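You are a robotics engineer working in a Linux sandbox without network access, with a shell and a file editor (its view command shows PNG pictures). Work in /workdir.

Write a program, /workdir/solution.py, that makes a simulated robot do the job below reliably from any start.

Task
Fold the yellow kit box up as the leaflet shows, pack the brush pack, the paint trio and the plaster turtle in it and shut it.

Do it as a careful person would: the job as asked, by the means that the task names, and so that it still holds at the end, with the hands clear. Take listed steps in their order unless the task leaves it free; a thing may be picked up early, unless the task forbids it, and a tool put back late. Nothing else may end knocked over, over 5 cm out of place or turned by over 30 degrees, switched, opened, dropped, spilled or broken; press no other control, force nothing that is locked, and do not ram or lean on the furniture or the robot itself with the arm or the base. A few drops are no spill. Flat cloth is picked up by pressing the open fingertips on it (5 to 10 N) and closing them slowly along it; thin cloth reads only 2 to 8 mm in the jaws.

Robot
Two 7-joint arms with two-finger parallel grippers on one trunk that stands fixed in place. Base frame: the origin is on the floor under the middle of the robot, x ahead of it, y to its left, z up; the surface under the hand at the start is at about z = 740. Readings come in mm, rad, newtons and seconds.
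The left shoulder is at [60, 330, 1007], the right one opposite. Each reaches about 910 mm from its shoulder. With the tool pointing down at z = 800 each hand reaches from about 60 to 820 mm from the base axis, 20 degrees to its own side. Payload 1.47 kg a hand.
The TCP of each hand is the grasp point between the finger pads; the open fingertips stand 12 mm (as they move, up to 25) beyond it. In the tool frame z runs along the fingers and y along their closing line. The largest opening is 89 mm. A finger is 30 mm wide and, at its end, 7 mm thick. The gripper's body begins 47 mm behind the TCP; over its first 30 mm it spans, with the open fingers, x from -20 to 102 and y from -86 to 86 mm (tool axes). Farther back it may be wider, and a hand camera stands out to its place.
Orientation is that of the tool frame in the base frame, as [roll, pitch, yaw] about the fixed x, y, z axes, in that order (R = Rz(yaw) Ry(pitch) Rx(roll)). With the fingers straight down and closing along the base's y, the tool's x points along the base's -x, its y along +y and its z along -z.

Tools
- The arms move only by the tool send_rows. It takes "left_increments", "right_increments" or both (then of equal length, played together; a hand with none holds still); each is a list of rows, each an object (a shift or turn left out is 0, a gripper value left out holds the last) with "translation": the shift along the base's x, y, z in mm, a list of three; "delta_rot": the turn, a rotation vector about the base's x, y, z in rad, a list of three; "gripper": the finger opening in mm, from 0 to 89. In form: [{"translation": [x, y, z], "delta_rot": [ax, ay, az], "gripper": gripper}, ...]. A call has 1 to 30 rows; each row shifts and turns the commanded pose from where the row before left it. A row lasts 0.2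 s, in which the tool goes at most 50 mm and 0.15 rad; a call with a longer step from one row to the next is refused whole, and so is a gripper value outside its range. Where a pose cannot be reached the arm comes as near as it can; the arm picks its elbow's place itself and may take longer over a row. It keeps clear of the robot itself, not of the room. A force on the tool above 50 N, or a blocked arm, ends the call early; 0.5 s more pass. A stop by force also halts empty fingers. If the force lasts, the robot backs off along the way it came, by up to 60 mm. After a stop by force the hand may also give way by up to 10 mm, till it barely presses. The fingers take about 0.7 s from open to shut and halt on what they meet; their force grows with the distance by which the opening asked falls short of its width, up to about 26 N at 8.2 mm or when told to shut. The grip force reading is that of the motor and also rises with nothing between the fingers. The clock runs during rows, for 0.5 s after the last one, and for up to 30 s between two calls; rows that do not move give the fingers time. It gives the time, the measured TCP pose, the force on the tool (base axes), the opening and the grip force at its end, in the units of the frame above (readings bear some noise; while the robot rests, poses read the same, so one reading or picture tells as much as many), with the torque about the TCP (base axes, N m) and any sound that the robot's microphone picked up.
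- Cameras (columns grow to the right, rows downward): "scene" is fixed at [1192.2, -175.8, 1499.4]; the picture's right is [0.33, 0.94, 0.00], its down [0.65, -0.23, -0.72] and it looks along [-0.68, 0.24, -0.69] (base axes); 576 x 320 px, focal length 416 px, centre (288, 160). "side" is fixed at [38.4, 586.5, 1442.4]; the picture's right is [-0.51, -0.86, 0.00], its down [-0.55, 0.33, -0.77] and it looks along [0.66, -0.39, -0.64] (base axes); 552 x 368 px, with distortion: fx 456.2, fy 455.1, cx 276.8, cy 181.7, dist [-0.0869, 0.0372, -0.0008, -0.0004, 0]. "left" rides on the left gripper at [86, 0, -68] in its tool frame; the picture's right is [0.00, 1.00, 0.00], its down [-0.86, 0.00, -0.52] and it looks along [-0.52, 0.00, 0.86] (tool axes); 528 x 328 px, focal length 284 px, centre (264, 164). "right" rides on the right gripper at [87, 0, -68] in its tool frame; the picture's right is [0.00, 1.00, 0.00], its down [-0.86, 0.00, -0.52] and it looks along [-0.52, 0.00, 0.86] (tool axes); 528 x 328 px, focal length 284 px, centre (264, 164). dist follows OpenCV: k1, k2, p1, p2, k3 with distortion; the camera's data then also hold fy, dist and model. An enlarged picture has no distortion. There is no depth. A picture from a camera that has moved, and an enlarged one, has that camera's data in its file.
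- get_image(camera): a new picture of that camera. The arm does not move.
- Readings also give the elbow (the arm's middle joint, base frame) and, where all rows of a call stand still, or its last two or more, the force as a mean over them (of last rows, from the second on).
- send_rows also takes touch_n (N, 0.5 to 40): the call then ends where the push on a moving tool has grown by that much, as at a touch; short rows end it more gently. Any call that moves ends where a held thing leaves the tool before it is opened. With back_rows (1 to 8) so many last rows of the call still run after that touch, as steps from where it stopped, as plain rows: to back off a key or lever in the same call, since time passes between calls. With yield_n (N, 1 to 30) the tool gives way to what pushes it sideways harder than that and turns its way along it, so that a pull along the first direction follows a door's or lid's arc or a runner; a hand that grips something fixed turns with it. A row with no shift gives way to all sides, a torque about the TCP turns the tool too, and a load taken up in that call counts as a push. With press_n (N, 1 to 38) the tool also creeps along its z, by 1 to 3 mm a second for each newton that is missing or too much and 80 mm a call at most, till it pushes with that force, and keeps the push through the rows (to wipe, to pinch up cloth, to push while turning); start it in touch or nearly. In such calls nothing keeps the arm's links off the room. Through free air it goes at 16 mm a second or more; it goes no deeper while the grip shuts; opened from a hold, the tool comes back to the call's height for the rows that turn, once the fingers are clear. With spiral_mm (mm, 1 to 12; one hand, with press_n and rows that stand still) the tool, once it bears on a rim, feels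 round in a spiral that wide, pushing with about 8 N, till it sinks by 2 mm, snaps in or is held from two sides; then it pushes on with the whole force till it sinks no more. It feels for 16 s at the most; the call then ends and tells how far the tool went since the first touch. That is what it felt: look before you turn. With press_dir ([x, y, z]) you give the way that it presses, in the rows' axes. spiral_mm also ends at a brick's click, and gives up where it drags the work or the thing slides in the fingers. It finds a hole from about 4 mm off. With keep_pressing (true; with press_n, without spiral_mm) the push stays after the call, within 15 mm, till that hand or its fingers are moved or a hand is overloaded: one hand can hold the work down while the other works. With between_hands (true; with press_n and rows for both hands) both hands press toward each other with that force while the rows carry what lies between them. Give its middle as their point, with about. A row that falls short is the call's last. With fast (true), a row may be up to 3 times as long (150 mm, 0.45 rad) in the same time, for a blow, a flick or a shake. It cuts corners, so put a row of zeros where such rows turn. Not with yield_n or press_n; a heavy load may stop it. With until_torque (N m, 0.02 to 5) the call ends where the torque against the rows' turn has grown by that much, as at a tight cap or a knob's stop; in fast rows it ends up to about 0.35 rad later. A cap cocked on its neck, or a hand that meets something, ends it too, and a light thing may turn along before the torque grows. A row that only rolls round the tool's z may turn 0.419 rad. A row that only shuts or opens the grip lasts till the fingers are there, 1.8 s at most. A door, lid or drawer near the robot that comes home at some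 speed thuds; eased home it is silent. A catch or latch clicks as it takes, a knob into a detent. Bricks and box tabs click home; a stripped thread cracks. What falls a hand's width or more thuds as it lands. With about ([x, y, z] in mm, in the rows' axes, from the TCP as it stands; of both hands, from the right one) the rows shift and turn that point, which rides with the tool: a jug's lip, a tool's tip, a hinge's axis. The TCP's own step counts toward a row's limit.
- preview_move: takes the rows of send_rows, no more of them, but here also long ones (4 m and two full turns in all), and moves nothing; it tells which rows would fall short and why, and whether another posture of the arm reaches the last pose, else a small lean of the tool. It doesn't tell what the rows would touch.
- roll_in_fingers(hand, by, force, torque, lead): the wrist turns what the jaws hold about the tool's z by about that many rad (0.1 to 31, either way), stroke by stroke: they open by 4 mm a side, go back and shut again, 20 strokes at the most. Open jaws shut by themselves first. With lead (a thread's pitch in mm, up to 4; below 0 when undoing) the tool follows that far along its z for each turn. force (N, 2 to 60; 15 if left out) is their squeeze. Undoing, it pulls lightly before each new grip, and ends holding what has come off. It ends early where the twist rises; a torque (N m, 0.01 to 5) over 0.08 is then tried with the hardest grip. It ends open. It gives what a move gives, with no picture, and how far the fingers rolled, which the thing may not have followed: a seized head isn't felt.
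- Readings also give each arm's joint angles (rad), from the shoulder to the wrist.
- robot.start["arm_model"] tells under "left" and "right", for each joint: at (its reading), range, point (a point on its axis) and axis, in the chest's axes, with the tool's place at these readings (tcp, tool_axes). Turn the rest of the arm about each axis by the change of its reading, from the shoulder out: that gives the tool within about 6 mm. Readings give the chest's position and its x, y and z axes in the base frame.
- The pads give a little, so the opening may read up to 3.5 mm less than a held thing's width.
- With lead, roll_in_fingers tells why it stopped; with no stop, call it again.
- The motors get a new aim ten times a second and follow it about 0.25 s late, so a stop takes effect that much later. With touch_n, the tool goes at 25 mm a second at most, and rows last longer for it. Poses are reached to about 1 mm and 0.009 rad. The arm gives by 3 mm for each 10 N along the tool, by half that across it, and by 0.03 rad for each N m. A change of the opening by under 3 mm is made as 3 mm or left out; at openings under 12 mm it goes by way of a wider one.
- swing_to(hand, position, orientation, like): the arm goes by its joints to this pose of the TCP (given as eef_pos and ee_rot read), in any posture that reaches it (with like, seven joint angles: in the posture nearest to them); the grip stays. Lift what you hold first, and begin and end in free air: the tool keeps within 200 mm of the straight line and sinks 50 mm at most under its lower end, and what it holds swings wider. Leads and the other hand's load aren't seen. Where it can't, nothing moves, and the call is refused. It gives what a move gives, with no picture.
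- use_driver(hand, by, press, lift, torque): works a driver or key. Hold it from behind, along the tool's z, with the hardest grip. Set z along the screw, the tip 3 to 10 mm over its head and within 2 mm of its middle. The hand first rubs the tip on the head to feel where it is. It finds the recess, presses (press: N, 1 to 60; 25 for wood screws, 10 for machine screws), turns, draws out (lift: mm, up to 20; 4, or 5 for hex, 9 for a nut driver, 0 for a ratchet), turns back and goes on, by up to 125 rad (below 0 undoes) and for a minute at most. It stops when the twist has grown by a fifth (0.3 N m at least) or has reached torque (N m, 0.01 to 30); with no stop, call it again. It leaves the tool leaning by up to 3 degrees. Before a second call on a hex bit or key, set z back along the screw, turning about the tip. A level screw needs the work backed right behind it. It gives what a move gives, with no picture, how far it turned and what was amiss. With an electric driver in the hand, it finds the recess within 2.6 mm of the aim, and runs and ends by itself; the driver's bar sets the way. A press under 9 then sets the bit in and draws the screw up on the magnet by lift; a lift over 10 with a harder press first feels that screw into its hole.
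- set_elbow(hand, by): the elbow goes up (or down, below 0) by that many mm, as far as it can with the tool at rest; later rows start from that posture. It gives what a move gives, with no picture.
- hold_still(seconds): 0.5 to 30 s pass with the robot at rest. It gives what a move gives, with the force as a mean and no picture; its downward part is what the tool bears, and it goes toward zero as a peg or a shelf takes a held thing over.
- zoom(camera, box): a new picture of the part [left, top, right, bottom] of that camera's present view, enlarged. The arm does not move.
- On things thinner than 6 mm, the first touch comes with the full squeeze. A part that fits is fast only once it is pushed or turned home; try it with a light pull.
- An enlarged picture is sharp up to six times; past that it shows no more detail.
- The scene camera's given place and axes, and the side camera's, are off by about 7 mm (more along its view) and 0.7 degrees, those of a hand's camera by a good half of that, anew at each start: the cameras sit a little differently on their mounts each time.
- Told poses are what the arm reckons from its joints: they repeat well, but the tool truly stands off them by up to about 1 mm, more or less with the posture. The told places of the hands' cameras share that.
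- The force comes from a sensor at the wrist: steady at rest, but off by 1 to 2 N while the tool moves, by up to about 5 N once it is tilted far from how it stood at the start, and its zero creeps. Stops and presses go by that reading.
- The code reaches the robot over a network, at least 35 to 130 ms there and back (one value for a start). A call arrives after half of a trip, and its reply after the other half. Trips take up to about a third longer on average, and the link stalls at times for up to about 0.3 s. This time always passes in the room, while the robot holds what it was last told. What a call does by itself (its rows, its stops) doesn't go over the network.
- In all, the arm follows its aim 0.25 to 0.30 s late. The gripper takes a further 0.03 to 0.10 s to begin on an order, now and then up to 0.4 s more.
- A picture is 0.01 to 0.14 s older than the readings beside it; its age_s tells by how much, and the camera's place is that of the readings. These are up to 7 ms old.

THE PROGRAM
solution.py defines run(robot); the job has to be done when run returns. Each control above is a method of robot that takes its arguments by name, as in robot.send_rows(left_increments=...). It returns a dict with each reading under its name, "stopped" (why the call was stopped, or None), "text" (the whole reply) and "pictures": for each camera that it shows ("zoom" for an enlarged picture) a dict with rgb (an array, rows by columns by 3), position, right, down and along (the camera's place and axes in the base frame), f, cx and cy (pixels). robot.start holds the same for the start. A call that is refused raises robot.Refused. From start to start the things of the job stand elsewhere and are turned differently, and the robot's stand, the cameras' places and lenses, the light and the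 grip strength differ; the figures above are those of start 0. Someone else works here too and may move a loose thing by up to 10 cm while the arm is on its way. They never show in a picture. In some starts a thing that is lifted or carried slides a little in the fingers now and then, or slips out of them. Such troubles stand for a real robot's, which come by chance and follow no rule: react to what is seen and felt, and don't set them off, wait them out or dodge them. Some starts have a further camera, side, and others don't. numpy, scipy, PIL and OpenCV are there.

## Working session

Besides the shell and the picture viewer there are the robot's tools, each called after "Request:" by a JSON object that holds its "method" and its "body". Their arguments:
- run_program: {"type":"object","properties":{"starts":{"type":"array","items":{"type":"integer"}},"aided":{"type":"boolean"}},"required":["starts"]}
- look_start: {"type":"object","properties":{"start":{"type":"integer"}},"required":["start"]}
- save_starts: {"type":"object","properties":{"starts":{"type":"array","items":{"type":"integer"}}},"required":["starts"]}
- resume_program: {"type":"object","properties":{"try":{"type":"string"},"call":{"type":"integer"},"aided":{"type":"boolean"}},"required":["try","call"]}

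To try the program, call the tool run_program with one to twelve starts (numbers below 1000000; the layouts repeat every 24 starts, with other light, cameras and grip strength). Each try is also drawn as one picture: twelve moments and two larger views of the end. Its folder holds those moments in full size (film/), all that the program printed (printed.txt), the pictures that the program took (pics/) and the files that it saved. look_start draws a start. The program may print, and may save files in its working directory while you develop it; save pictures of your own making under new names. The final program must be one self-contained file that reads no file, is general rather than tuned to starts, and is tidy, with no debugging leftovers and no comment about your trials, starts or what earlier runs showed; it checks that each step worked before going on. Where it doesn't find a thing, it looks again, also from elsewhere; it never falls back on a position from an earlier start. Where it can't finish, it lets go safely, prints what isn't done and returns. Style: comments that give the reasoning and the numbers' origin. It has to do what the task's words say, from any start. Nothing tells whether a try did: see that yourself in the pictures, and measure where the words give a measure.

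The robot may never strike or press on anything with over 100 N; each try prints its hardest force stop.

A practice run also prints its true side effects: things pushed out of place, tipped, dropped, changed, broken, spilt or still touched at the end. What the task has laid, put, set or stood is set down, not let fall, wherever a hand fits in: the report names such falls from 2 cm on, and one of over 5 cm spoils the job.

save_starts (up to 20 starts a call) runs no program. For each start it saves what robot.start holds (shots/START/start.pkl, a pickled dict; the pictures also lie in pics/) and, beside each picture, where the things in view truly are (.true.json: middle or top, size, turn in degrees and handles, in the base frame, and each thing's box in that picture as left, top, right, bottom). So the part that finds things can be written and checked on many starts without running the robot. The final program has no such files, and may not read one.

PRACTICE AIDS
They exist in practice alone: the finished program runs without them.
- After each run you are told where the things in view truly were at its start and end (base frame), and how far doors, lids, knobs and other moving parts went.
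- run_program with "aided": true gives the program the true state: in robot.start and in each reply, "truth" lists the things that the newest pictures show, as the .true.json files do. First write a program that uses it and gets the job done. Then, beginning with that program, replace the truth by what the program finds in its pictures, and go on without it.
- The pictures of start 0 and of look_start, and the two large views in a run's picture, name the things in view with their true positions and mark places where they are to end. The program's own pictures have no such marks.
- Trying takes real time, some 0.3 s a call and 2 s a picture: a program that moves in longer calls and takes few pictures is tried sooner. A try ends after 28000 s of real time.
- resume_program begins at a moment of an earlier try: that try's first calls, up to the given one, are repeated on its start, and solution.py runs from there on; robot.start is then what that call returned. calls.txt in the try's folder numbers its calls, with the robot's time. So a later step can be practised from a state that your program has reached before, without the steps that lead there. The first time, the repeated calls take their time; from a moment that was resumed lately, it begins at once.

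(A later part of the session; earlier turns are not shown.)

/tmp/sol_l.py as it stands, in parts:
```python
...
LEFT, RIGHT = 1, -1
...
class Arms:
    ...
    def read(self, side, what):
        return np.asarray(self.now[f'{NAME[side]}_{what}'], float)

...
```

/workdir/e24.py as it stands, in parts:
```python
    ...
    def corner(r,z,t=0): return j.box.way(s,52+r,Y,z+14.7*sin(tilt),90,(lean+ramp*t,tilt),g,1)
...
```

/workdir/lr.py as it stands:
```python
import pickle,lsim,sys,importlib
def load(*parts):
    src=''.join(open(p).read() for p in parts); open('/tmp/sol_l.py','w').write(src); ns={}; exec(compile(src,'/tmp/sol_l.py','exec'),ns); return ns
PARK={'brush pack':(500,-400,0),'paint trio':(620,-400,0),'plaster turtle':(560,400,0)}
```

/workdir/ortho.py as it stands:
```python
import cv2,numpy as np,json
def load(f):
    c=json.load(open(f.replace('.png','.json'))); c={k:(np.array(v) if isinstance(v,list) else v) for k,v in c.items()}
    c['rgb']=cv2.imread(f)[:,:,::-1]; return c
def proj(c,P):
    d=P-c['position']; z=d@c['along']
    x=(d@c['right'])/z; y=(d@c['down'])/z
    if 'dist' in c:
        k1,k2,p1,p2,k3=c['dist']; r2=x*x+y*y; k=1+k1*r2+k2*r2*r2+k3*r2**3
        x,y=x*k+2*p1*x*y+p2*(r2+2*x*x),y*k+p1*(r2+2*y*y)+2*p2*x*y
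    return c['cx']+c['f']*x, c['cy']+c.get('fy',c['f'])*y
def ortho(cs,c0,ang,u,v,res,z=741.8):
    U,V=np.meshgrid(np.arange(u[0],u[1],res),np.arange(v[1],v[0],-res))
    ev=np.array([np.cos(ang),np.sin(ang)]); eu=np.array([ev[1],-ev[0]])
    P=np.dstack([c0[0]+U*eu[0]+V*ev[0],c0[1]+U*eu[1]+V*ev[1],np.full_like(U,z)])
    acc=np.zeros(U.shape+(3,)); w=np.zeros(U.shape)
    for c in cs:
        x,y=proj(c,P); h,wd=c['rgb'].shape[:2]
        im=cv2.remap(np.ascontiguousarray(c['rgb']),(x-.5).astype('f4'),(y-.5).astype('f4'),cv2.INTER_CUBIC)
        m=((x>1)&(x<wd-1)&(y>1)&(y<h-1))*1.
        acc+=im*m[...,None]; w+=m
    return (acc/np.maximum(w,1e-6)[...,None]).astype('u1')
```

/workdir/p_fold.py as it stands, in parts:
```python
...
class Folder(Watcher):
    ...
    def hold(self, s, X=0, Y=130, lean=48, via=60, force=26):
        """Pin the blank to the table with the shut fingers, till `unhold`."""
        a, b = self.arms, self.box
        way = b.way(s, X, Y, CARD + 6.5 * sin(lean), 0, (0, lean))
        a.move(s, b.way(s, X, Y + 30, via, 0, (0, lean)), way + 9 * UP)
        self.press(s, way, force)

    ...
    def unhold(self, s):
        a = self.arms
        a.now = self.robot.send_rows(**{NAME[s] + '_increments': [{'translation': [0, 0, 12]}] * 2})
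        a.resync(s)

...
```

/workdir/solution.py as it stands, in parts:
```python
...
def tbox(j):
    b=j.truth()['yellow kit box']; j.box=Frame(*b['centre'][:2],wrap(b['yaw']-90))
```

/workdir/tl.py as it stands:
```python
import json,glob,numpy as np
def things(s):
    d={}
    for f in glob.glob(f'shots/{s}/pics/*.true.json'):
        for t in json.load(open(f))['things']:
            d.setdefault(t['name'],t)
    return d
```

```bash
cd /workdir; cat p_pack.py; cat p_run.py; cat dev.py; cat b.sh x.sh; cat e24.py
```

```text
WIDTH = {BRUSH: 22, PAINT: 22, TURTLE: 48}
LOW = {BRUSH: 6, PAINT: 6, TURTLE: 2}
# X, Y, az and lean of the hand that sets it down in the box.
BERTH = {BRUSH: (25, -15, 90, (-6, 0)), PAINT: (-9, 54, 6, (10, -5)), TURTLE: (-14, 15, 0, (12, 0))}
NOD = {BRUSH: 0, PAINT: 8, TURTLE: 5}


class Lost(Exception):
    """A thing was missed or has slipped out of the fingers."""


class Packer(Folder):
    """Moves the three things."""

    def hand_for(self, name):
        return self.paint_side * (-1 if name == TURTLE else 1)

    def grasp(self, name):
        """The way point for a grasp, and whether the thing then sits in the hand as the box needs it."""
        s, place = self.hand_for(name), self.things[name]
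        out = place.xy - SHOULDER[s]
        bearing = np.degrees(np.arctan2(out[1], out[0]))
        az, other = sorted((wrap(place.yaw + half - bearing) for half in (0, 180)), key=lambda az: abs(az - s * 35))
        fits = True
        if name == TURTLE and abs(wrap(az + bearing - place.yaw)) < 90:
            fits = abs(other) < 140
            az = other if fits else az
        way = np.array([*place.xy, TABLE, az + bearing, *turn2([NOD[name], 0], az + bearing), 0, 0])
        leaned = within_reach(s, way.copy())
        fits &= np.abs(leaned - way).max() < 3
        return leaned, fits

    def hover(self, name):
        """Bring the hand over the thing, and follow it if it has moved."""
        s = self.hand_for(name)
        for _ in range(6):
            before = self.things[name]
            for Z in (80, 200):
                way = self.grasp(name)[0]
                way[2], way[6] = TABLE + Z, 89
                self.arms.move(s, within_reach(s, way))
                if self.spot(name, [self.view(s)]):
                    break
            else:
                self.search(name)
            if Z == 80 and np.linalg.norm(self.things[name].xy - before.xy) < 15 and abs(sin(self.things[name].yaw - before.yaw)) < .3:
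                return
        raise Trouble(f'the {name} does not stay in view')

    def pick(self, name):
        a, s, width = self.arms, self.hand_for(name), WIDTH[name]
        low = self.grasp(name)[0]
        along, across = turn2(low[4:6], -low[3])
        low[2] += LOW[name] + 8 * abs(sin(along)) + (width / 2 + 4) * abs(sin(across))
        low[6] = width + 20
        a.move(s, low + 35 * UP)
        aimed = self.things[name]
        if self.spot(name, [self.view(s)]) and np.linalg.norm(self.things[name].xy - aimed.xy) > 7:
            raise Lost
        if not a.go({s: [low]}, step=12, touch_n=10):
            raise Lost
        a.move(s, *[np.r_[low[:6], g, 0] for g in (width + 8, width - 10, width - 10, width - 10)])
        self.note('gripped', a.read(s, 'grip_width'), a.read(s, 'grip_force'), a.read(s, 'wrist_force'))
        self.holding, self.grip_z = name, low[2] - TABLE
        self.carry(name, a.raised(s, 28), step=15)

    def carry(self, name, *ways, step=30):
        a, s = self.arms, self.hand_for(name)
        whole = a.go({s: ways}, step=step, carrying=True)
        self.note('carried', a.read(s, 'grip_width'), a.read(s, 'wrist_force'), a.now['stopped'])
        if a.read(s, 'grip_width') < WIDTH[name] - 6 or 'held thing' in (a.now['stopped'] or ''):
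            self.holding = None
            self.things[name] = Frame(*a.at[s][:2], a.at[s][3] + 180)
            raise Lost
        if not whole:
            raise Trouble(f'the way with the {name} was blocked ({a.now["stopped"] or a.short_of})')

    def set_down(self, name):
        """Lower the thing till it stands, and open the fingers only a little."""
        a, s = self.arms, self.hand_for(name)
        a.go({s: [a.raised(s, z=self.grip_z)]}, step=5, touch_n=3, carrying=True)
        self.note('down', a.measured(s)[2] - TABLE, (a.now['stopped'] or '')[:30], a.read(s, 'wrist_force'), a.read(s, 'grip_width'))
        a.move(s, *[a.raised(s, g=WIDTH[name] + 5)] * 3, a.raised(s, 26, g=WIDTH[name] + 5), step=12)
        self.holding = None

    def room_for(self, name):
        """The cells where the thing is out of the way: of the hands beside the box, of the blank and of the others."""
        lane = np.abs(GRID[..., 1]) < 285
        if not self.bent:
            blank = placed(folded({}), (*self.box.xy, self.box.yaw))
            slide = [*(self.pivot() - self.box.out(MIDDLE)), 0]
            lane |= grown(footprint([np.r_[part, part + slide] for part in blank]), 25)
        return ~lane

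    def parking_place(self, name, yaw):
        s = self.hand_for(name)
        others = np.any([self.thing_cells(other) for other in self.things if other != name], axis=0)
        good = self.room_for(name) & ~grown(~self.free, 20) & ~grown(others, 45)
        middle = int(80 / CELL)
        shape = footprint(placed(SOLIDS[name], (0, 0, yaw)), -80, (2 * middle + 1, 2 * middle + 1))
        good = cv2.erode(np.uint8(good), cv2.dilate(shape, np.ones((5, 5))), borderValue=0) > 0
        good &= np.linalg.norm(GRID[..., :2] - SHOULDER[s], axis=2) < 650
        if not good.any():
            raise Trouble(f'there is no room to put the {name} aside')
        return min(GRID[good][:, :2], key=lambda p: np.hypot(p[0] - 560, p[1] - s * 330))

    def park(self, name):
        """Carry the thing to a free place, turned so that it is easy to take from there."""
        a, s = self.arms, self.hand_for(name)
        way, place = a.at[s].copy(), self.things[name]
        ahead = abs(wrap(way[3] - place.yaw)) > 90
        az = 0 if ahead or name != TURTLE else np.copysign(100, way[3])
        if np.abs(turn2(way[4:6], -way[3]) - [NOD[name], 0]).max() > 3:
            az = way[3]
        yaw = place.yaw + az - way[3]
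        goal = self.parking_place(name, yaw)
        self.carry(name, np.r_[goal, way[2], az, turn2(way[4:6], az - way[3]), way[6:]])
        self.things[name] = Frame(*goal, yaw)
        self.set_down(name)
        a.move(s, a.raised(s, z=80))

    def let_loose(self, name):
        a, s = self.arms, self.hand_for(name)
        a.move(s, a.raised(s, g=min(a.at[s][6] + 12, 89)), within_reach(s, a.raised(s, z=90, g=min(a.at[s][6] + 12, 89))))

    def clear_table(self):
        self.paint_side = LEFT if self.things[PAINT].xy[1] > 0 else RIGHT
        self.holding = None

        def in_the_way(name):
            return (self.thing_cells(name) & ~self.room_for(name)).any()
        for name in sorted(SOLIDS, key=lambda name: -abs(self.things[name].xy[1])):
            for _ in range(6):
                if not in_the_way(name):
                    break
                try:
                    self.hover(name)
                    self.pick(name)
                    self.park(name)
                except Lost:
                    self.let_loose(name)
                self.hover(name)
            else:
                raise Trouble(f'the {name} could not be put aside')
        self.arms.both({s: [self.rest(s)] for s in NAME})

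    def pack(self, name):
        a, s = self.arms, self.hand_for(name)
        X, Y, az, lean = BERTH[name]

        def way(X, Y, Z, g=WIDTH[name] - 10):
            return self.box.way(s, X, Y, Z, az, lean, g)
        a.move(-s, self.rest(-s))
        self.look_in(s)
        for _ in range(6):
            a.move(s, self.box.way(s, 30, 260, 200, g=89))
            try:
                self.hover(name)
                fits = self.grasp(name)[1]
                self.pick(name)
                if not fits:
                    self.park(name)
                    continue
                self.carry(name, way(25, 200, 45), way(25, 170, 82), way(max(X, 5), 100, 82), way(X, Y, 82), way(X, Y, 30))
                self.set_down(name)
                a.move(s, *[way(*p, WIDTH[name] + 5) for p in ((X, Y, 75), (30, 100, 90), (30, 140, 200))])
            except Lost:
                self.let_loose(name)
                a.move(s, self.box.way(s, 30, 140, 200, az, lean, 89))
            view = self.look_in(s)
            self.spot(name, [view])
            self.note('packed', name, self.box.into(self.things[name].xy), wrap(self.things[name].yaw - self.box.yaw))
            if (np.abs(self.box.into(self.things[name].xy)) < [52, 88]).all():
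                return
        raise Trouble(f'the {name} could not be packed')


class Job(Packer):
    def raise_walls(self):
        self.back_wall()
        self.pry_front()
        self.long_walls()

    def fold_ears(self):
        self.ears(RIGHT)
        self.leave_inside(LEFT)
        self.arms.move(RIGHT, self.box.way(RIGHT, 20, 140, 140, 90, (4, 14)))
        self.ears(LEFT)
        self.seat(LEFT)

    def first_side(self):
        self.side_wall(LEFT)
        self.leave_inside(RIGHT)

    def second_side(self):
        self.look(LEFT)
        self.hold_inside(LEFT)
        self.side_wall(RIGHT)
        self.leave_inside(LEFT)

    def tuck(self):
        a = self.arms
        a.move(RIGHT, self.rest(RIGHT))
        self.look(LEFT)
        back = self.pinch_wing(LEFT)
        self.bend_tuck(RIGHT, -15, 36)
        self.wait(3)
        self.leave_tuck(RIGHT)
        a.move(LEFT, *back, self.box.way(LEFT, -20, 220, 160, 30, (0, 50)))
        self.bent['tuck'] = 76
        self.look(RIGHT, 'tuck')
        self.expect('tuck', 55)

    def wings(self):
        a = self.arms
        for s in NAME:
            a.move(-s, self.box.way(-s, 40, 170, 200, 40, (10, 15), 30))
            self.release = self.hold_wall(-s)
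            self.look(s)
            self.wing(s)
            self.bent['wing', s] = 90
            self.look(s, ('wing', s))
            self.expect(('wing', s), 70)
            if s == LEFT:
                a.move(-s, *self.release)

    def close(self):
        self.shut(RIGHT, self.release)
        self.bent['lid'] = 90
        self.look(RIGHT, 'lid')
        self.expect('lid', 80)
        self.arms.both({s: [self.rest(s)] for s in NAME})

    def steps(self):
        return [('finding the blank and the things', self.take_bearings),
                ('making room', self.clear_table),
                ('squaring the blank', self.align),
                ('raising the front and back walls', self.raise_walls),
                ('folding the ears in', self.fold_ears),
                ('locking the first side wall', self.first_side),
                ('locking the second side wall', self.second_side),
                *[(f'packing the {name}', lambda name=name: self.pack(name)) for name in (BRUSH, PAINT, TURTLE)],
                ('bending the tuck', self.tuck),
                ('bending the wings', self.wings),
                ('shutting the lid', self.close)]


import pickle as _pk, base64 as _b64, zlib as _zl, traceback as _tb
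np.set_printoptions(precision=1, suppress=True, linewidth=250)
SH={'front wall':'front','back wall':'back','lid':'lid','tuck flap':'tuck'}
for _n,_s in (('right',1),('left',-1)):
    for _k,_v in {'front ear':'front ear','back ear':'back ear','outer wall':'outer','wall top':'top','inner wall':'inner','lid wing':'wing'}.items(): SH[f'{_n} {_k}']=(_v,_s)
def sh(k): return k if isinstance(k,str) else 'LR'[k[1]<0]+''.join(w[0] for w in k[0].split())
FIRST,LAST,STATE,CALL0=0,99,None,0
class Count:
    def __init__(s,r): s.r,s.n,s.truth=r,CALL0,None; s.start=r.start; s.Refused=r.Refused
    def __getattr__(s,k):
        f=getattr(s.r,k)
        def g(**kw):
            s.n+=1; x=f(**kw); s.truth=x.get('truth') or s.truth
            if x.get('stopped') and 'asked' not in x['stopped']: print('   STOP',s.n,x['stopped'][:110],file=LOG)
            if x.get('heard'): print('   HEARD',s.n,x['heard'],file=LOG)
            return x
        return g
class Dev(Job):
    def truth(s):
        t=s.robot.truth or []
        if isinstance(t,dict): t=t['things']
        return {x['name'].replace('yellow kit box ',''):x for x in t}
    def ang(s):
        t=s.truth(); b=t.get('yellow kit box')
        return ' '.join(f"{sh(SH[k])}={t[k]['now']:.0f}" for k in SH if k in t and abs(t[k]['now'])>=1.5 and SH[k] not in s.locked)+(f" box={b['centre'][0]:.0f},{b['centre'][1]:.0f},{b['centre'][2]-741:.0f},{wrap(b['yaw']-90):.0f},{b['tilt']}" if b else '')
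    def note(s,*a):
        t=s.truth()
        if a[0]=='seen':
            _,views,first,doubt,coarse,err,n,stray=a; b=t.get('yellow kit box'); x=np.r_[s.box.xy,s.box.yaw]
            SEEN.append(dict(n=s.robot.n,sides=[v.side for v in views],fix=s.fix,first=first,creases=list(s.bent),doubt=doubt,locked=dict(s.locked),truth=t,box=x,bent=dict(s.bent)))
            e=''
            if b: d=x-[*b['centre'][:2],b['yaw']-90]; d[2]=wrap(d[2]); e=f'ERR{d}'
            a=('seen',x,e,f'moved{x-first[:3]}',' '.join(f'{sh(k)}={v:.0f}' for k,v in s.bent.items()),f'n={n} stray={stray:.3f}')
        if a[0] in('spot','packed') and a[1] in t: a=(*a,'true',t[a[1]]['centre'],t[a[1]]['yaw'],t[a[1]]['tilt'])
        if a[0]=='calibrated': a=(a[0],np.array(a[1])*100)
        if a[0]=='spot': a=(*a[:2],' '.join(f'{q:.2f}{p}{y}' for q,p,y in a[2]),*a[3:])
        a=[round(float(x),1) if isinstance(x,float) else x for x in a]
        print(f"{s.robot.n} t{s.arms.now['t']:.0f}",*a,'|',s.ang(),file=LOG,flush=True)
        if hasattr(type(s.robot.r),'snap') and a[0] in getattr(s.robot.r,'snaps',()): s.robot.r.snap(str(a[0]))
    def state(s):
        d={k:v for k,v in s.__dict__.items() if k not in('robot','arms','box','things')}
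        d['box']=(*s.box.xy,s.box.yaw); d['things']={k:(*f.xy,f.yaw) for k,f in s.things.items()}; d['at']=s.arms.at; d['aim']={k:(p,R.as_quat()) for k,(p,R) in s.arms.aim.items()}
        d['now']={k:v for k,v in s.arms.now.items() if k not in('pictures','truth','text','arm_model')}
        return _b64.b64encode(_zl.compress(_pk.dumps(d))).decode()
    def restore(s,z):
        d=_pk.loads(_zl.decompress(_b64.b64decode(z))); s.arms.at=d.pop('at'); s.arms.aim={k:(p,Rot.from_quat(q)) for k,(p,q) in d.pop('aim').items()}; s.arms.now=d.pop('now')
        s.__dict__.update(d); s.box=Frame(*d['box']); s.things={k:Frame(*v) for k,v in d['things'].items()}
def run(robot):
    global LOG,SEEN
    LOG,SEEN=open('notes.txt','w'),[]; loc=hasattr(type(robot),'snap')
    if STATE and 'left_eef_pos' not in robot.start: robot.start.update(_pk.loads(_zl.decompress(_b64.b64decode(STATE)))['now'])
    j=Dev(Count(robot)); states={}
    if STATE: j.restore(STATE)
    try:
        for k,(what,step) in enumerate(j.steps()):
            if FIRST<=k<=LAST:
                if k:
                    states[k]=(j.robot.n,j.state())
                    if loc: robot.save(f'/tmp/ls_{k}.pkl')
                print(f'== {k} {what} (call {j.robot.n})',file=LOG); step()
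        states[min(LAST+1,13)]=(j.robot.n,j.state()); print('DONE t',j.arms.now['t'])
        if loc: robot.save(f'/tmp/ls_{min(LAST+1,13)}.pkl')
    except Exception as e:
        m=('ERR',k,what,[f'{f.name}:{f.lineno}' for f in _tb.extract_tb(e.__traceback__)][1:],repr(e)[:300]); print(*m); print(*m,file=LOG)
    LOG.close(); _pk.dump(states,open('states.pkl','wb')); _pk.dump(SEEN,open('seen.pkl','wb'))
#!/bin/bash
# b.sh FIRST LAST [run dir to resume from]
cd /workdir; cat p_move.py p_see.py p_look.py p_fold.py p_pack.py p_run.py dev.py > solution.py
python3 - "$@" <<'P'
import sys,pickle,glob
f,l=int(sys.argv[1]),int(sys.argv[2]); st,c=None,0
if f:
    d=glob.glob(f'runs/{sys.argv[3]}*')[0]; c,st=pickle.load(open(d+'/states.pkl','rb'))[f]; print('resume',d,'call',c)
open('solution.py','a').write(f'FIRST,LAST,STATE,CALL0={f},{l},{st!r},{c}\n')
P
python3 -m py_compile solution.py
#!/bin/bash
# x.sh exp.py RUN STEP : experiment main(j,a) with the state of that step
cd /workdir; cat p_move.py p_see.py p_look.py p_fold.py p_pack.py p_run.py dev.py $1 > solution.py
python3 - "$@" <<'P'
import sys,pickle,glob
d=glob.glob(f'runs/{sys.argv[2]}*')[0]; c,st=pickle.load(open(d+'/states.pkl','rb'))[int(sys.argv[3])]
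open('solution.py','a').write(f'''
STATE={st!r}
def run(robot):
    global LOG,SEEN
    LOG,SEEN=open('notes.txt','w'),[]; j=Dev(Count(robot)); j.restore(STATE); a=j.arms; a.now=robot.start; j.robot.truth=robot.start.get('truth')
    try: main(j,a)
    except Exception as e:
        m=('ERR',[f'{{f.name}}:{{f.lineno}}' for f in _tb.extract_tb(e.__traceback__)][1:],repr(e)[:300]); print(*m); print(*m,file=LOG)
    LOG.close(); _pk.dump(SEEN,open('seen.pkl','wb'))
def sync(j,az):
    for s in NAME: j.arms.at[s][3]=az[s<0]; j.arms.at[s][6:]=j.arms.read(s,'grip_width'),0; j.arms.resync(s)
def tbox(j):
    b=j.truth()['yellow kit box']; j.box=Frame(*b['centre'][:2],wrap(b['yaw']-90))
''')
P
python3 -m py_compile solution.py
def trial(j,a,tag,pre=6.5,ts=(0,0,2,4,6,9.5),lean=4,tilt=18,Y=9,g=50,press=2,p2=None,ramp=0):
    s,L=RIGHT,55; tbox(j); p2=press-.5 if p2 is None else p2
    def corner(r,z,t=0): return j.box.way(s,52+r,Y,z+14.7*sin(tilt),90,(lean+ramp*t,tilt),g,1)
    origin=corner(0,0)[:3]; outward=corner(1,0)[:3]-origin; away=origin[:2]-SHOULDER[s]; rise=2.2*outward[:2]@away/np.linalg.norm(away)
    a.move(s,corner(L+6,12)); f0=a.read(s,'wrist_force'); a.resync(s); a.move(s,corner(L+6,-1.5),step=8); low=a.measured(s)[2]-origin[2]
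    a.move(s,corner(L+1,low-press),corner(L-5.5,low-press-rise),step=4); off=np.clip((a.measured(s)[:3]-origin)@outward-L,-2.5,2.5)
    f1=a.read(s,'wrist_force')-f0; z1=a.measured(s)[2]-origin[2]-low
    a.move(s,*[corner(off+(L-pre+t/26)*cos(t),(L-pre+t/26)*sin(t)+low-rise*pre/6.5-p2*(t==0),t) for t in ts]); m=a.measured(s)[:3]-origin; an=j.truth()['front wall']['now']
    print(tag,f"low={low:.1f} off={off:.1f} z1={z1:.1f} F1{f1[::2]} F{(a.read(s,'wrist_force')-f0)[::2]} ang={an:.1f}",f'slip={m[2]-low-55*sin(an):.1f}' if an>2 else 'FAIL',file=LOG)
    a.move(s,corner(L+8,12))
def main(j,a):
    sync(j,(0,-90)); tbox(j); a.move(RIGHT,j.box.way(RIGHT,100,20,150,90,g=50),j.box.way(RIGHT,113,9,60,90,(4,18),50,1))
    T=lambda *x,**k: trial(j,a,*x,**k)
    for k in range(4):
        T('p4',press=4); T('p6',press=6); T('p4 t10',press=4,tilt=10); T('p2 t10',tilt=10); T('p4 t6',press=4,tilt=6); T('p4 pre4.5',press=4,pre=4.5); T('p4 l2.5',press=4,lean=2.5); T('p4 ramp',press=4,ramp=1.5)
        j.unhold(LEFT); tbox(j); j.hold(LEFT,5,35,48,40,28)
```

```bash
cd /workdir; ls runs | tail -8; cat runs/058*/notes.txt
```

```text
055_start46
055_start47
056_start57
056_start58
056_start64
056_start70
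057_start57
058_start57
p4 low=0.4 off=-0.3 z1=0.1 F1[4.6 4.7] F[ 6.6 -0.6] ang=8.2 slip=0.3
p6 low=0.6 off=0.7 z1=-0.3 F1[3.9 6.3] F[ 6. -1.] ang=7.9 slip=0.1
p4 t10 low=0.3 off=0.1 z1=0.1 F1[3.  7.1] F[-0.6  0.3] ang=0.0 FAIL
p2 t10 low=0.2 off=-0.5 z1=0.2 F1[5.3 3.2] F[-0.5 -0.3] ang=0.2 FAIL
p4 t6 low=0.3 off=-0.4 z1=0.1 F1[5.1 5. ] F[ 0.3 -0.5] ang=0.0 FAIL
p4 pre4.5 low=0.6 off=-0.3 z1=-0.3 F1[6.  3.8] F[ 6.  -0.7] ang=8.6 slip=0.2
   STOP 35 stopped in row 2 (right hand): the held thing left the tool; the commanded pose is now the measured one
p4 l2.5 low=0.4 off=-0.2 z1=0.1 F1[5.8 4.9] F[0. 0.] ang=0.3 FAIL
p4 ramp low=0.7 off=-0.2 z1=-0.3 F1[5.8 4. ] F[-0.2 -0.6] ang=1.2 FAIL
46 t291 hold [ 1.5 -0.5 30.2] [-0.7  0.3 -0.6] | back=56 box=501,2,0,-3,0
p4 low=0.5 off=0.4 z1=0.1 F1[3.5 6. ] F[ 6.5 -0.4] ang=8.4 slip=-0.3
p6 low=0.4 off=1.7 z1=-0.0 F1[4.5 7.7] F[ 5.8 -0.5] ang=7.8 slip=0.3
p4 t10 low=0.3 off=0.0 z1=0.2 F1[3.8 6.4] F[ 7.4 -0.3] ang=8.3 slip=0.4
p2 t10 low=0.5 off=-0.2 z1=-0.2 F1[7.7 2.2] F[0.2 0.1] ang=0.1 FAIL
p4 t6 low=0.3 off=-0.0 z1=0.2 F1[6.3 4.4] F[ 8.2 -0.3] ang=8.8 slip=0.3
p4 pre4.5 low=0.7 off=-0.0 z1=-0.2 F1[5.  6.1] F[ 6.5 -0.4] ang=8.9 slip=-0.2
   STOP 80 stopped in row 5 (right hand): the held thing left the tool; the commanded pose is now the measured one
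p4 l2.5 low=0.2 off=-0.0 z1=0.2 F1[5.9 5. ] F[ 0.5 -0.1] ang=0.0 FAIL
p4 ramp low=0.7 off=-0.2 z1=-0.2 F1[4.8 4.1] F[6.7 0.1] ang=8.4 slip=0.8
91 t344 hold [ 2.1 -0.2 30.1] [-0.3  0.3 -0.6] | back=56 box=495,4,0,-5,0
p4 low=0.7 off=-0.2 z1=-0.4 F1[5.  4.6] F[-0.4  0.2] ang=0.0 FAIL
p6 low=0.5 off=1.3 z1=-0.1 F1[5.2 8.4] F[0.  0.2] ang=0.4 FAIL
p4 t10 low=0.6 off=0.4 z1=-0.2 F1[5.3 6.2] F[0.6 0. ] ang=0.0 FAIL
p2 t10 low=0.4 off=-0.3 z1=-0.1 F1[8.8 2.2] F[0.1 0. ] ang=0.0 FAIL
p4 t6 low=0.3 off=0.2 z1=-0.0 F1[4.  6.8] F[-0.1  0.2] ang=0.7 FAIL
p4 pre4.5 low=0.6 off=0.2 z1=-0.2 F1[4.6 5.8] F[ 4.9 -0.1] ang=9.0 slip=-0.6
   STOP 125 stopped in row 5 (right hand): the held thing left the tool; the commanded pose is now the measured one
p4 l2.5 low=0.5 off=-0.0 z1=0.0 F1[5.6 5.3] F[0. 0.] ang=0.0 FAIL
p4 ramp low=0.4 off=-0.1 z1=0.3 F1[3.8 5.9] F[-0.5  0.2] ang=0.0 FAIL
136 t397 hold [ 1.4  1.1 29.8] [ 0.4  0.9 -0.8] | back=56 box=488,6,0,-8,0
p4 low=0.5 off=0.2 z1=-0.2 F1[3.7 6.8] F[0.1 0.1] ang=0.0 FAIL
p6 low=0.6 off=1.1 z1=-0.0 F1[4.5 8. ] F[-0.3  0. ] ang=0.0 FAIL
p4 t10 low=0.6 off=0.3 z1=-0.2 F1[3.6 7.4] F[0.4 0.3] ang=0.0 FAIL
p2 t10 low=0.6 off=-0.8 z1=-0.4 F1[5.  2.5] F[0.2 0. ] ang=0.3 FAIL
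p4 t6 low=0.3 off=-0.1 z1=0.1 F1[5.3 4.9] F[ 0.  -0.1] ang=0.0 FAIL
p4 pre4.5 low=0.3 off=0.2 z1=0.2 F1[4.9 4.3] F[ 5.7 -0.5] ang=7.7 slip=0.2
   STOP 170 stopped in row 5 (right hand): the held thing left the tool; the commanded pose is now the measured one
p4 l2.5 low=0.7 off=-0.2 z1=-0.2 F1[6.1 4.3] F[0.2 0.2] ang=0.0 FAIL
p4 ramp low=0.5 off=0.5 z1=-0.0 F1[3.2 6.1] F[6.3 0.1] ang=8.0 slip=0.8
181 t450 hold [ 1.2  0.6 30.3] [-0.4  0.7 -0.6] | back=55 box=482,9,0,-11,0
```

View /workdir/start0/pics/000_scene.png

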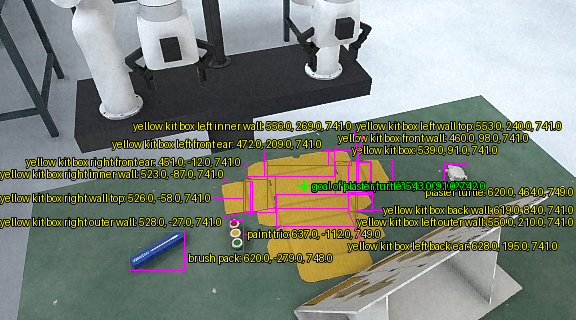

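```bash
cd /workdir; python3 - <<'P'
s=open('e24.py').read()
s=s[:s.index('    for k in range(4):')]+'''    for k in range(4):
        for pre,press in ((2.5,4),(3.5,4),(4.5,4),(3.5,2.5),(4.5,2.5),(5.3,4),(3.5,5.5)): T(f'pre{pre} p{press}',pre=pre,press=press)
        j.unhold(LEFT); tbox(j); j.hold(LEFT,5,35,48,40,28)
'''
s=s.replace("corner(L-5.5,low-press-rise)","corner(L-pre+1,low-press-rise*pre/6.5)")
open('e25.py','w').write(s)
P
./x.sh e25.py 056_start57 3; grep -n "145\|146" runs/056_start57/calls.txt | head; cat vt2.py
```

```text
90:90 145.6 s send_rows
145:145 233.1 s send_rows
146:146 233.2 s get_image
from vt import *
cal=pickle.load(open('/tmp/cal.pkl','rb')) if __import__('os').path.exists('/tmp/cal.pkl') else None
for d in sorted(glob.glob('runs/055*')):
    s=int(d.split('start')[1]); V=views(d); x=cal[s]; T=things(s%24)
    for v in V: v.correct({LEFT:x[3:9],RIGHT:x[9:]}[v.side])
    for k,n in enumerate(SOLIDS):
        t=T[n]; tp=np.array([*t['centre'][:2],t['yaw']])
        if n==TURTLE: tp[:2]+=turn2([-6,0],tp[2])
        out=[]
        t0=time.time()
        for i in list(range(6))+[10+k]:
            f=find_thing(V[i],n)
            for sc,p in f[:2]:
                e=np.r_[p.xy,p.yaw]-tp; e[2]=wrap(e[2]) if n==TURTLE else wrap(2*e[2])/2; e[:2]=turn2(e[:2],-tp[2])
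                out.append(f'{i}:{sc:.2f}({e[0]:.1f},{e[1]:.1f},{e[2]:.0f})')
        print(s,n[:5],f'{time.time()-t0:.1f}s',' '.join(out))
```

Request:
{"method": "resume_program", "body": {"try": "056_start57", "call": 145, "aided": true}}

```text
start 57: the program ran to its end; ended at 416 s after 157 calls; force stops 0; side effects: kit box is still touched; picture: runs/059_start57/film.png
truly, at the start (base frame, mm): yellow kit box middle [532.0, -116.0, 741.0], turned -87.0 degrees; brush pack middle [695.0, -331.0, 748.0], turned 130.0 degrees; yellow kit box inside top [536.0, -116.0, 742.0], turned -87.0 degrees; paint trio middle [701.0, -184.0, 751.0], turned -114.0 degrees; plaster turtle middle [614.0, 262.0, 749.0], turned -45.0 degrees; yellow kit box right front ear middle [460.0, -231.0, 741.0], turned to -0.0 degrees (shut 90.0, open 0.0); yellow kit box front wall middle [453.0, -120.0, 741.0], turned to -0.0 degrees (shut 90.0, open 0.0); yellow kit box right outer wall middle [539.0, -235.0, 741.0], turned to 0.0 degrees (shut 90.0, open 0.0); yellow kit box right wall top middle [540.0, -265.0, 741.0], turned to 0.0 degrees (shut 90.0, open 0.0); yellow kit box right inner wall middle [542.0, -295.0, 741.0], turned to 0.0 degrees (shut 90.0, open 0.0); yellow kit box left front ear middle [448.0, -9.0, 741.0], turned to -0.0 degrees (shut 90.0, open 0.0); yellow kit box right back ear middle [616.0, -223.0, 741.0], turned to 0.0 degrees (shut 90.0, open 0.0); yellow kit box back wall middle [612.0, -112.0, 741.0], turned to -0.0 degrees (shut 90.0, open 0.0); yellow kit box left inner wall middle [523.0, 63.0, 741.0], turned to -0.0 degrees (shut 90.0, open 0.0); yellow kit box left wall top middle [524.0, 33.0, 741.0], turned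 to -0.0 degrees (shut 90.0, open 0.0); yellow kit box left outer wall middle [526.0, 3.0, 741.0], turned to -0.0 degrees (shut 90.0, open 0.0)
truly, at the end (base frame, mm): yellow kit box middle [495.0, 7.0, 741.0], turned 89.0 degrees; brush pack middle [558.0, -373.0, 748.0], turned 180.0 degrees; yellow kit box inside top [491.0, 7.0, 742.0], turned 89.0 degrees; paint trio middle [555.0, -453.0, 749.0], turned -180.0 degrees; plaster turtle middle [557.0, 327.0, 749.0], turned -99.0 degrees; yellow kit box front wall middle [574.0, 6.0, 741.0], turned to 0.1 degrees (shut 90.0, open 0.0); yellow kit box right outer wall middle [497.0, 126.0, 741.0], turned to 0.0 degrees (shut 90.0, open 0.0); yellow kit box back wall middle [427.0, 8.0, 764.0], turned to 55.4 degrees (shut 90.0, open 0.0); yellow kit box right back ear middle [430.0, 119.0, 763.0], turned to 0.3 degrees (shut 90.0, open 0.0); yellow kit box right front ear middle [575.0, 117.0, 741.0], turned to 0.5 degrees (shut 90.0, open 0.0); yellow kit box left front ear middle [571.0, -105.0, 741.0], turned to 0.5 degrees (shut 90.0, open 0.0); yellow kit box right inner wall middle [498.0, 186.0, 741.0], turned to -0.0 degrees (shut 90.0, open 0.0); yellow kit box left outer wall middle [493.0, -112.0, 741.0], turned to 0.1 degrees (shut 90.0, open 0.0); yellow kit box lid middle [382.0, 9.0, 829.0], turned to 0.0 degrees (shut 90.0, open 0.0); yellow kit box right lid wing middle [383.0, 113.0, 830.0], turned to 0.6 degrees (shut 90.0, open 0.0); yellow kit box left wall top middle [492.0, -142.0, 741.0], turned to 0.2 degrees (shut 90.0, open 0.0)
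truly, parts that move: yellow kit box right front ear turns from 90 (shut) to 0 (open) degrees: -0 at the start, -0 to 0.6 on the way, 0.5 at the end; yellow kit box front wall turns from 90 (shut) to 0 (open) degrees: -0 at the start, -0 to 9.1 on the way, 0.1 at the end; yellow kit box right outer wall turns from 90 (shut) to 0 (open) degrees: 0 at the start, 0 to 0.2 on the way, 0 at the end; yellow kit box right wall top turns from 90 (shut) to 0 (open) degrees: 0 at the start, 0 to 1.2 on the way, 0.9 at the end; yellow kit box right inner wall turns from 90 (shut) to 0 (open) degrees: 0 at the start, 0 to 0 on the way, -0 at the end; yellow kit box left front ear turns from 90 (shut) to 0 (open) degrees: -0 at the start, -0 to 0.5 on the way, 0.5 at the end; yellow kit box right back ear turns from 90 (shut) to 0 (open) degrees: 0 at the start, 0 to 0.3 on the way, 0.3 at the end; yellow kit box back wall turns from 90 (shut) to 0 (open) degrees: -0 at the start, -0 to 58.3 on the way, 55.4 at the end
```

```bash
cd /workdir; cat runs/059*/notes.txt; cat vt.py
```

```text
pre2.5 p4 low=0.7 off=2.4 z1=-0.4 F1[2.7 4.6] F[0.4 0.2] ang=1.2 FAIL
pre3.5 p4 low=0.7 off=1.5 z1=-0.1 F1[3.6 5.7] F[ 4.2 -1. ] ang=8.9 slip=-1.1
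pre4.5 p4 low=0.5 off=1.5 z1=0.1 F1[3.7 5.6] F[ 0.3 -0.1] ang=0.9 FAIL
pre3.5 p2.5 low=0.6 off=0.6 z1=0.1 F1[3.  4.2] F[ 5.1 -1. ] ang=9.0 slip=-0.6
pre4.5 p2.5 low=0.5 off=0.6 z1=-0.3 F1[3.3 3.3] F[ 5.7 -0.6] ang=8.5 slip=0.1
pre5.3 p4 low=0.3 off=0.1 z1=0.0 F1[3.9 4.2] F[ 6.  -0.3] ang=8.3 slip=0.3
pre3.5 p5.5 low=0.4 off=2.5 z1=0.0 F1[4.2 6.8] F[-0.2 -0.1] ang=0.8 FAIL
40 t280 hold [-0.2  1.6 31.4] [-1.1  0.1 -0.7] | back=57 box=504,2,0,0,0
pre2.5 p4 low=0.2 off=2.5 z1=0.1 F1[3.8 6. ] F[0.4 0.1] ang=0.3 FAIL
pre3.5 p4 low=0.3 off=1.5 z1=0.2 F1[2.8 5.2] F[ 4.  -0.6] ang=7.8 slip=0.6
pre4.5 p4 low=0.2 off=1.7 z1=0.2 F1[3.4 6. ] F[ 4.5 -0.4] ang=7.2 slip=0.4
pre3.5 p2.5 low=0.3 off=0.6 z1=0.3 F1[2.7 4.2] F[ 5.2 -0.3] ang=8.4 slip=0.3
pre4.5 p2.5 low=0.4 off=0.2 z1=0.1 F1[3.4 4.2] F[ 6.5 -0.2] ang=8.8 slip=0.1
pre5.3 p4 low=0.0 off=0.7 z1=0.4 F1[3.5 6.1] F[ 6.3 -0.5] ang=7.6 slip=0.5
pre3.5 p5.5 low=0.3 off=2.0 z1=-0.0 F1[4.4 7. ] F[ 3.6 -0.8] ang=7.4 slip=0.0
79 t327 hold [ 1.2  1.  29.2] [ 0.   0.9 -0.5] | back=56 box=501,4,0,0,0
pre2.5 p4 low=0.6 off=2.3 z1=-0.2 F1[2.8 5.1] F[-0.3  0. ] ang=0.6 FAIL
pre3.5 p4 low=0.7 off=1.5 z1=-0.0 F1[3.2 5.5] F[-0.1  0. ] ang=0.1 FAIL
pre4.5 p4 low=0.3 off=1.2 z1=0.1 F1[3.2 5.4] F[ 4.1 -0.8] ang=7.9 slip=0.2
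pre3.5 p2.5 low=0.4 off=0.6 z1=0.3 F1[2.7 4.5] F[ 5.1 -0.4] ang=7.9 slip=0.2
pre4.5 p2.5 low=0.5 off=-0.1 z1=-0.1 F1[3.8 3.6] F[ 6.4 -0.5] ang=9.0 slip=-0.1
pre5.3 p4 low=0.1 off=0.9 z1=0.2 F1[4.2 6.3] F[0.1 0. ] ang=0.3 FAIL
pre3.5 p5.5 low=0.4 off=2.5 z1=0.0 F1[4.  6.5] F[-0.1 -0.1] ang=1.0 FAIL
118 t372 hold [ 1.4  1.5 29.7] [ 0.6  0.7 -0.8] | back=56 box=498,6,0,0,0
pre2.5 p4 low=0.5 off=2.5 z1=0.0 F1[3.2 4.9] F[0.2 0.2] ang=0.8 FAIL
pre3.5 p4 low=0.2 off=2.4 z1=0.1 F1[3.4 5.9] F[ 2.9 -1.1] ang=7.7 slip=-0.2
pre4.5 p4 low=0.4 off=2.1 z1=0.1 F1[3.5 5.6] F[-0.2 -0.2] ang=0.5 FAIL
pre3.5 p2.5 low=0.6 off=0.4 z1=0.1 F1[2.6 4. ] F[ 4.7 -1.1] ang=9.1 slip=-0.4
pre4.5 p2.5 low=0.5 off=0.2 z1=0.1 F1[2.4 4.3] F[ 5.7 -0.7] ang=8.3 slip=0.1
pre5.3 p4 low=0.4 off=-0.1 z1=-0.2 F1[3.3 7.2] F[0.3 0.5] ang=0.4 FAIL
pre3.5 p5.5 low=0.5 off=2.3 z1=-0.1 F1[3.9 6. ] F[ 3.5 -0.6] ang=7.6 slip=-0.1
157 t416 hold [ 2.7 -0.5 29.1] [-0.5 -0.7 -0.3] | back=55 box=495,7,0,-1,0
from lr import *
import glob,json,time,sys
from ortho import load as loadpic
from tl import things
globals().update(load('p_move.py','p_see.py'))
np.set_printoptions(precision=2,suppress=True,linewidth=200)
def views(d,first=1):
    fs=sorted(f for f in glob.glob(f'{d}/pics/*.png') if '/000' not in f and ('left' in f or 'right' in f))
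    return [View(LEFT if 'left' in f else RIGHT,loadpic(f),np.zeros(6)) for f in fs]
def tpose(s):
    t=things(s%24); b=t['yellow kit box']; P=[];Q=[]
    return np.array([*b['centre'][:2],wrap(b['yaw']-90)])
FLAT=folded({})
def calib(V,pose):
    x,e,r=fit_edges(V,lambda x:placed(FLAT,x),np.r_[pose,np.zeros(12)],np.r_[30,30,10,[4,4,4,.4,.4,.4]*2],lambda x:{LEFT:x[3:9],RIGHT:x[9:]},(12,7,4,3))
    return x,e,r
```

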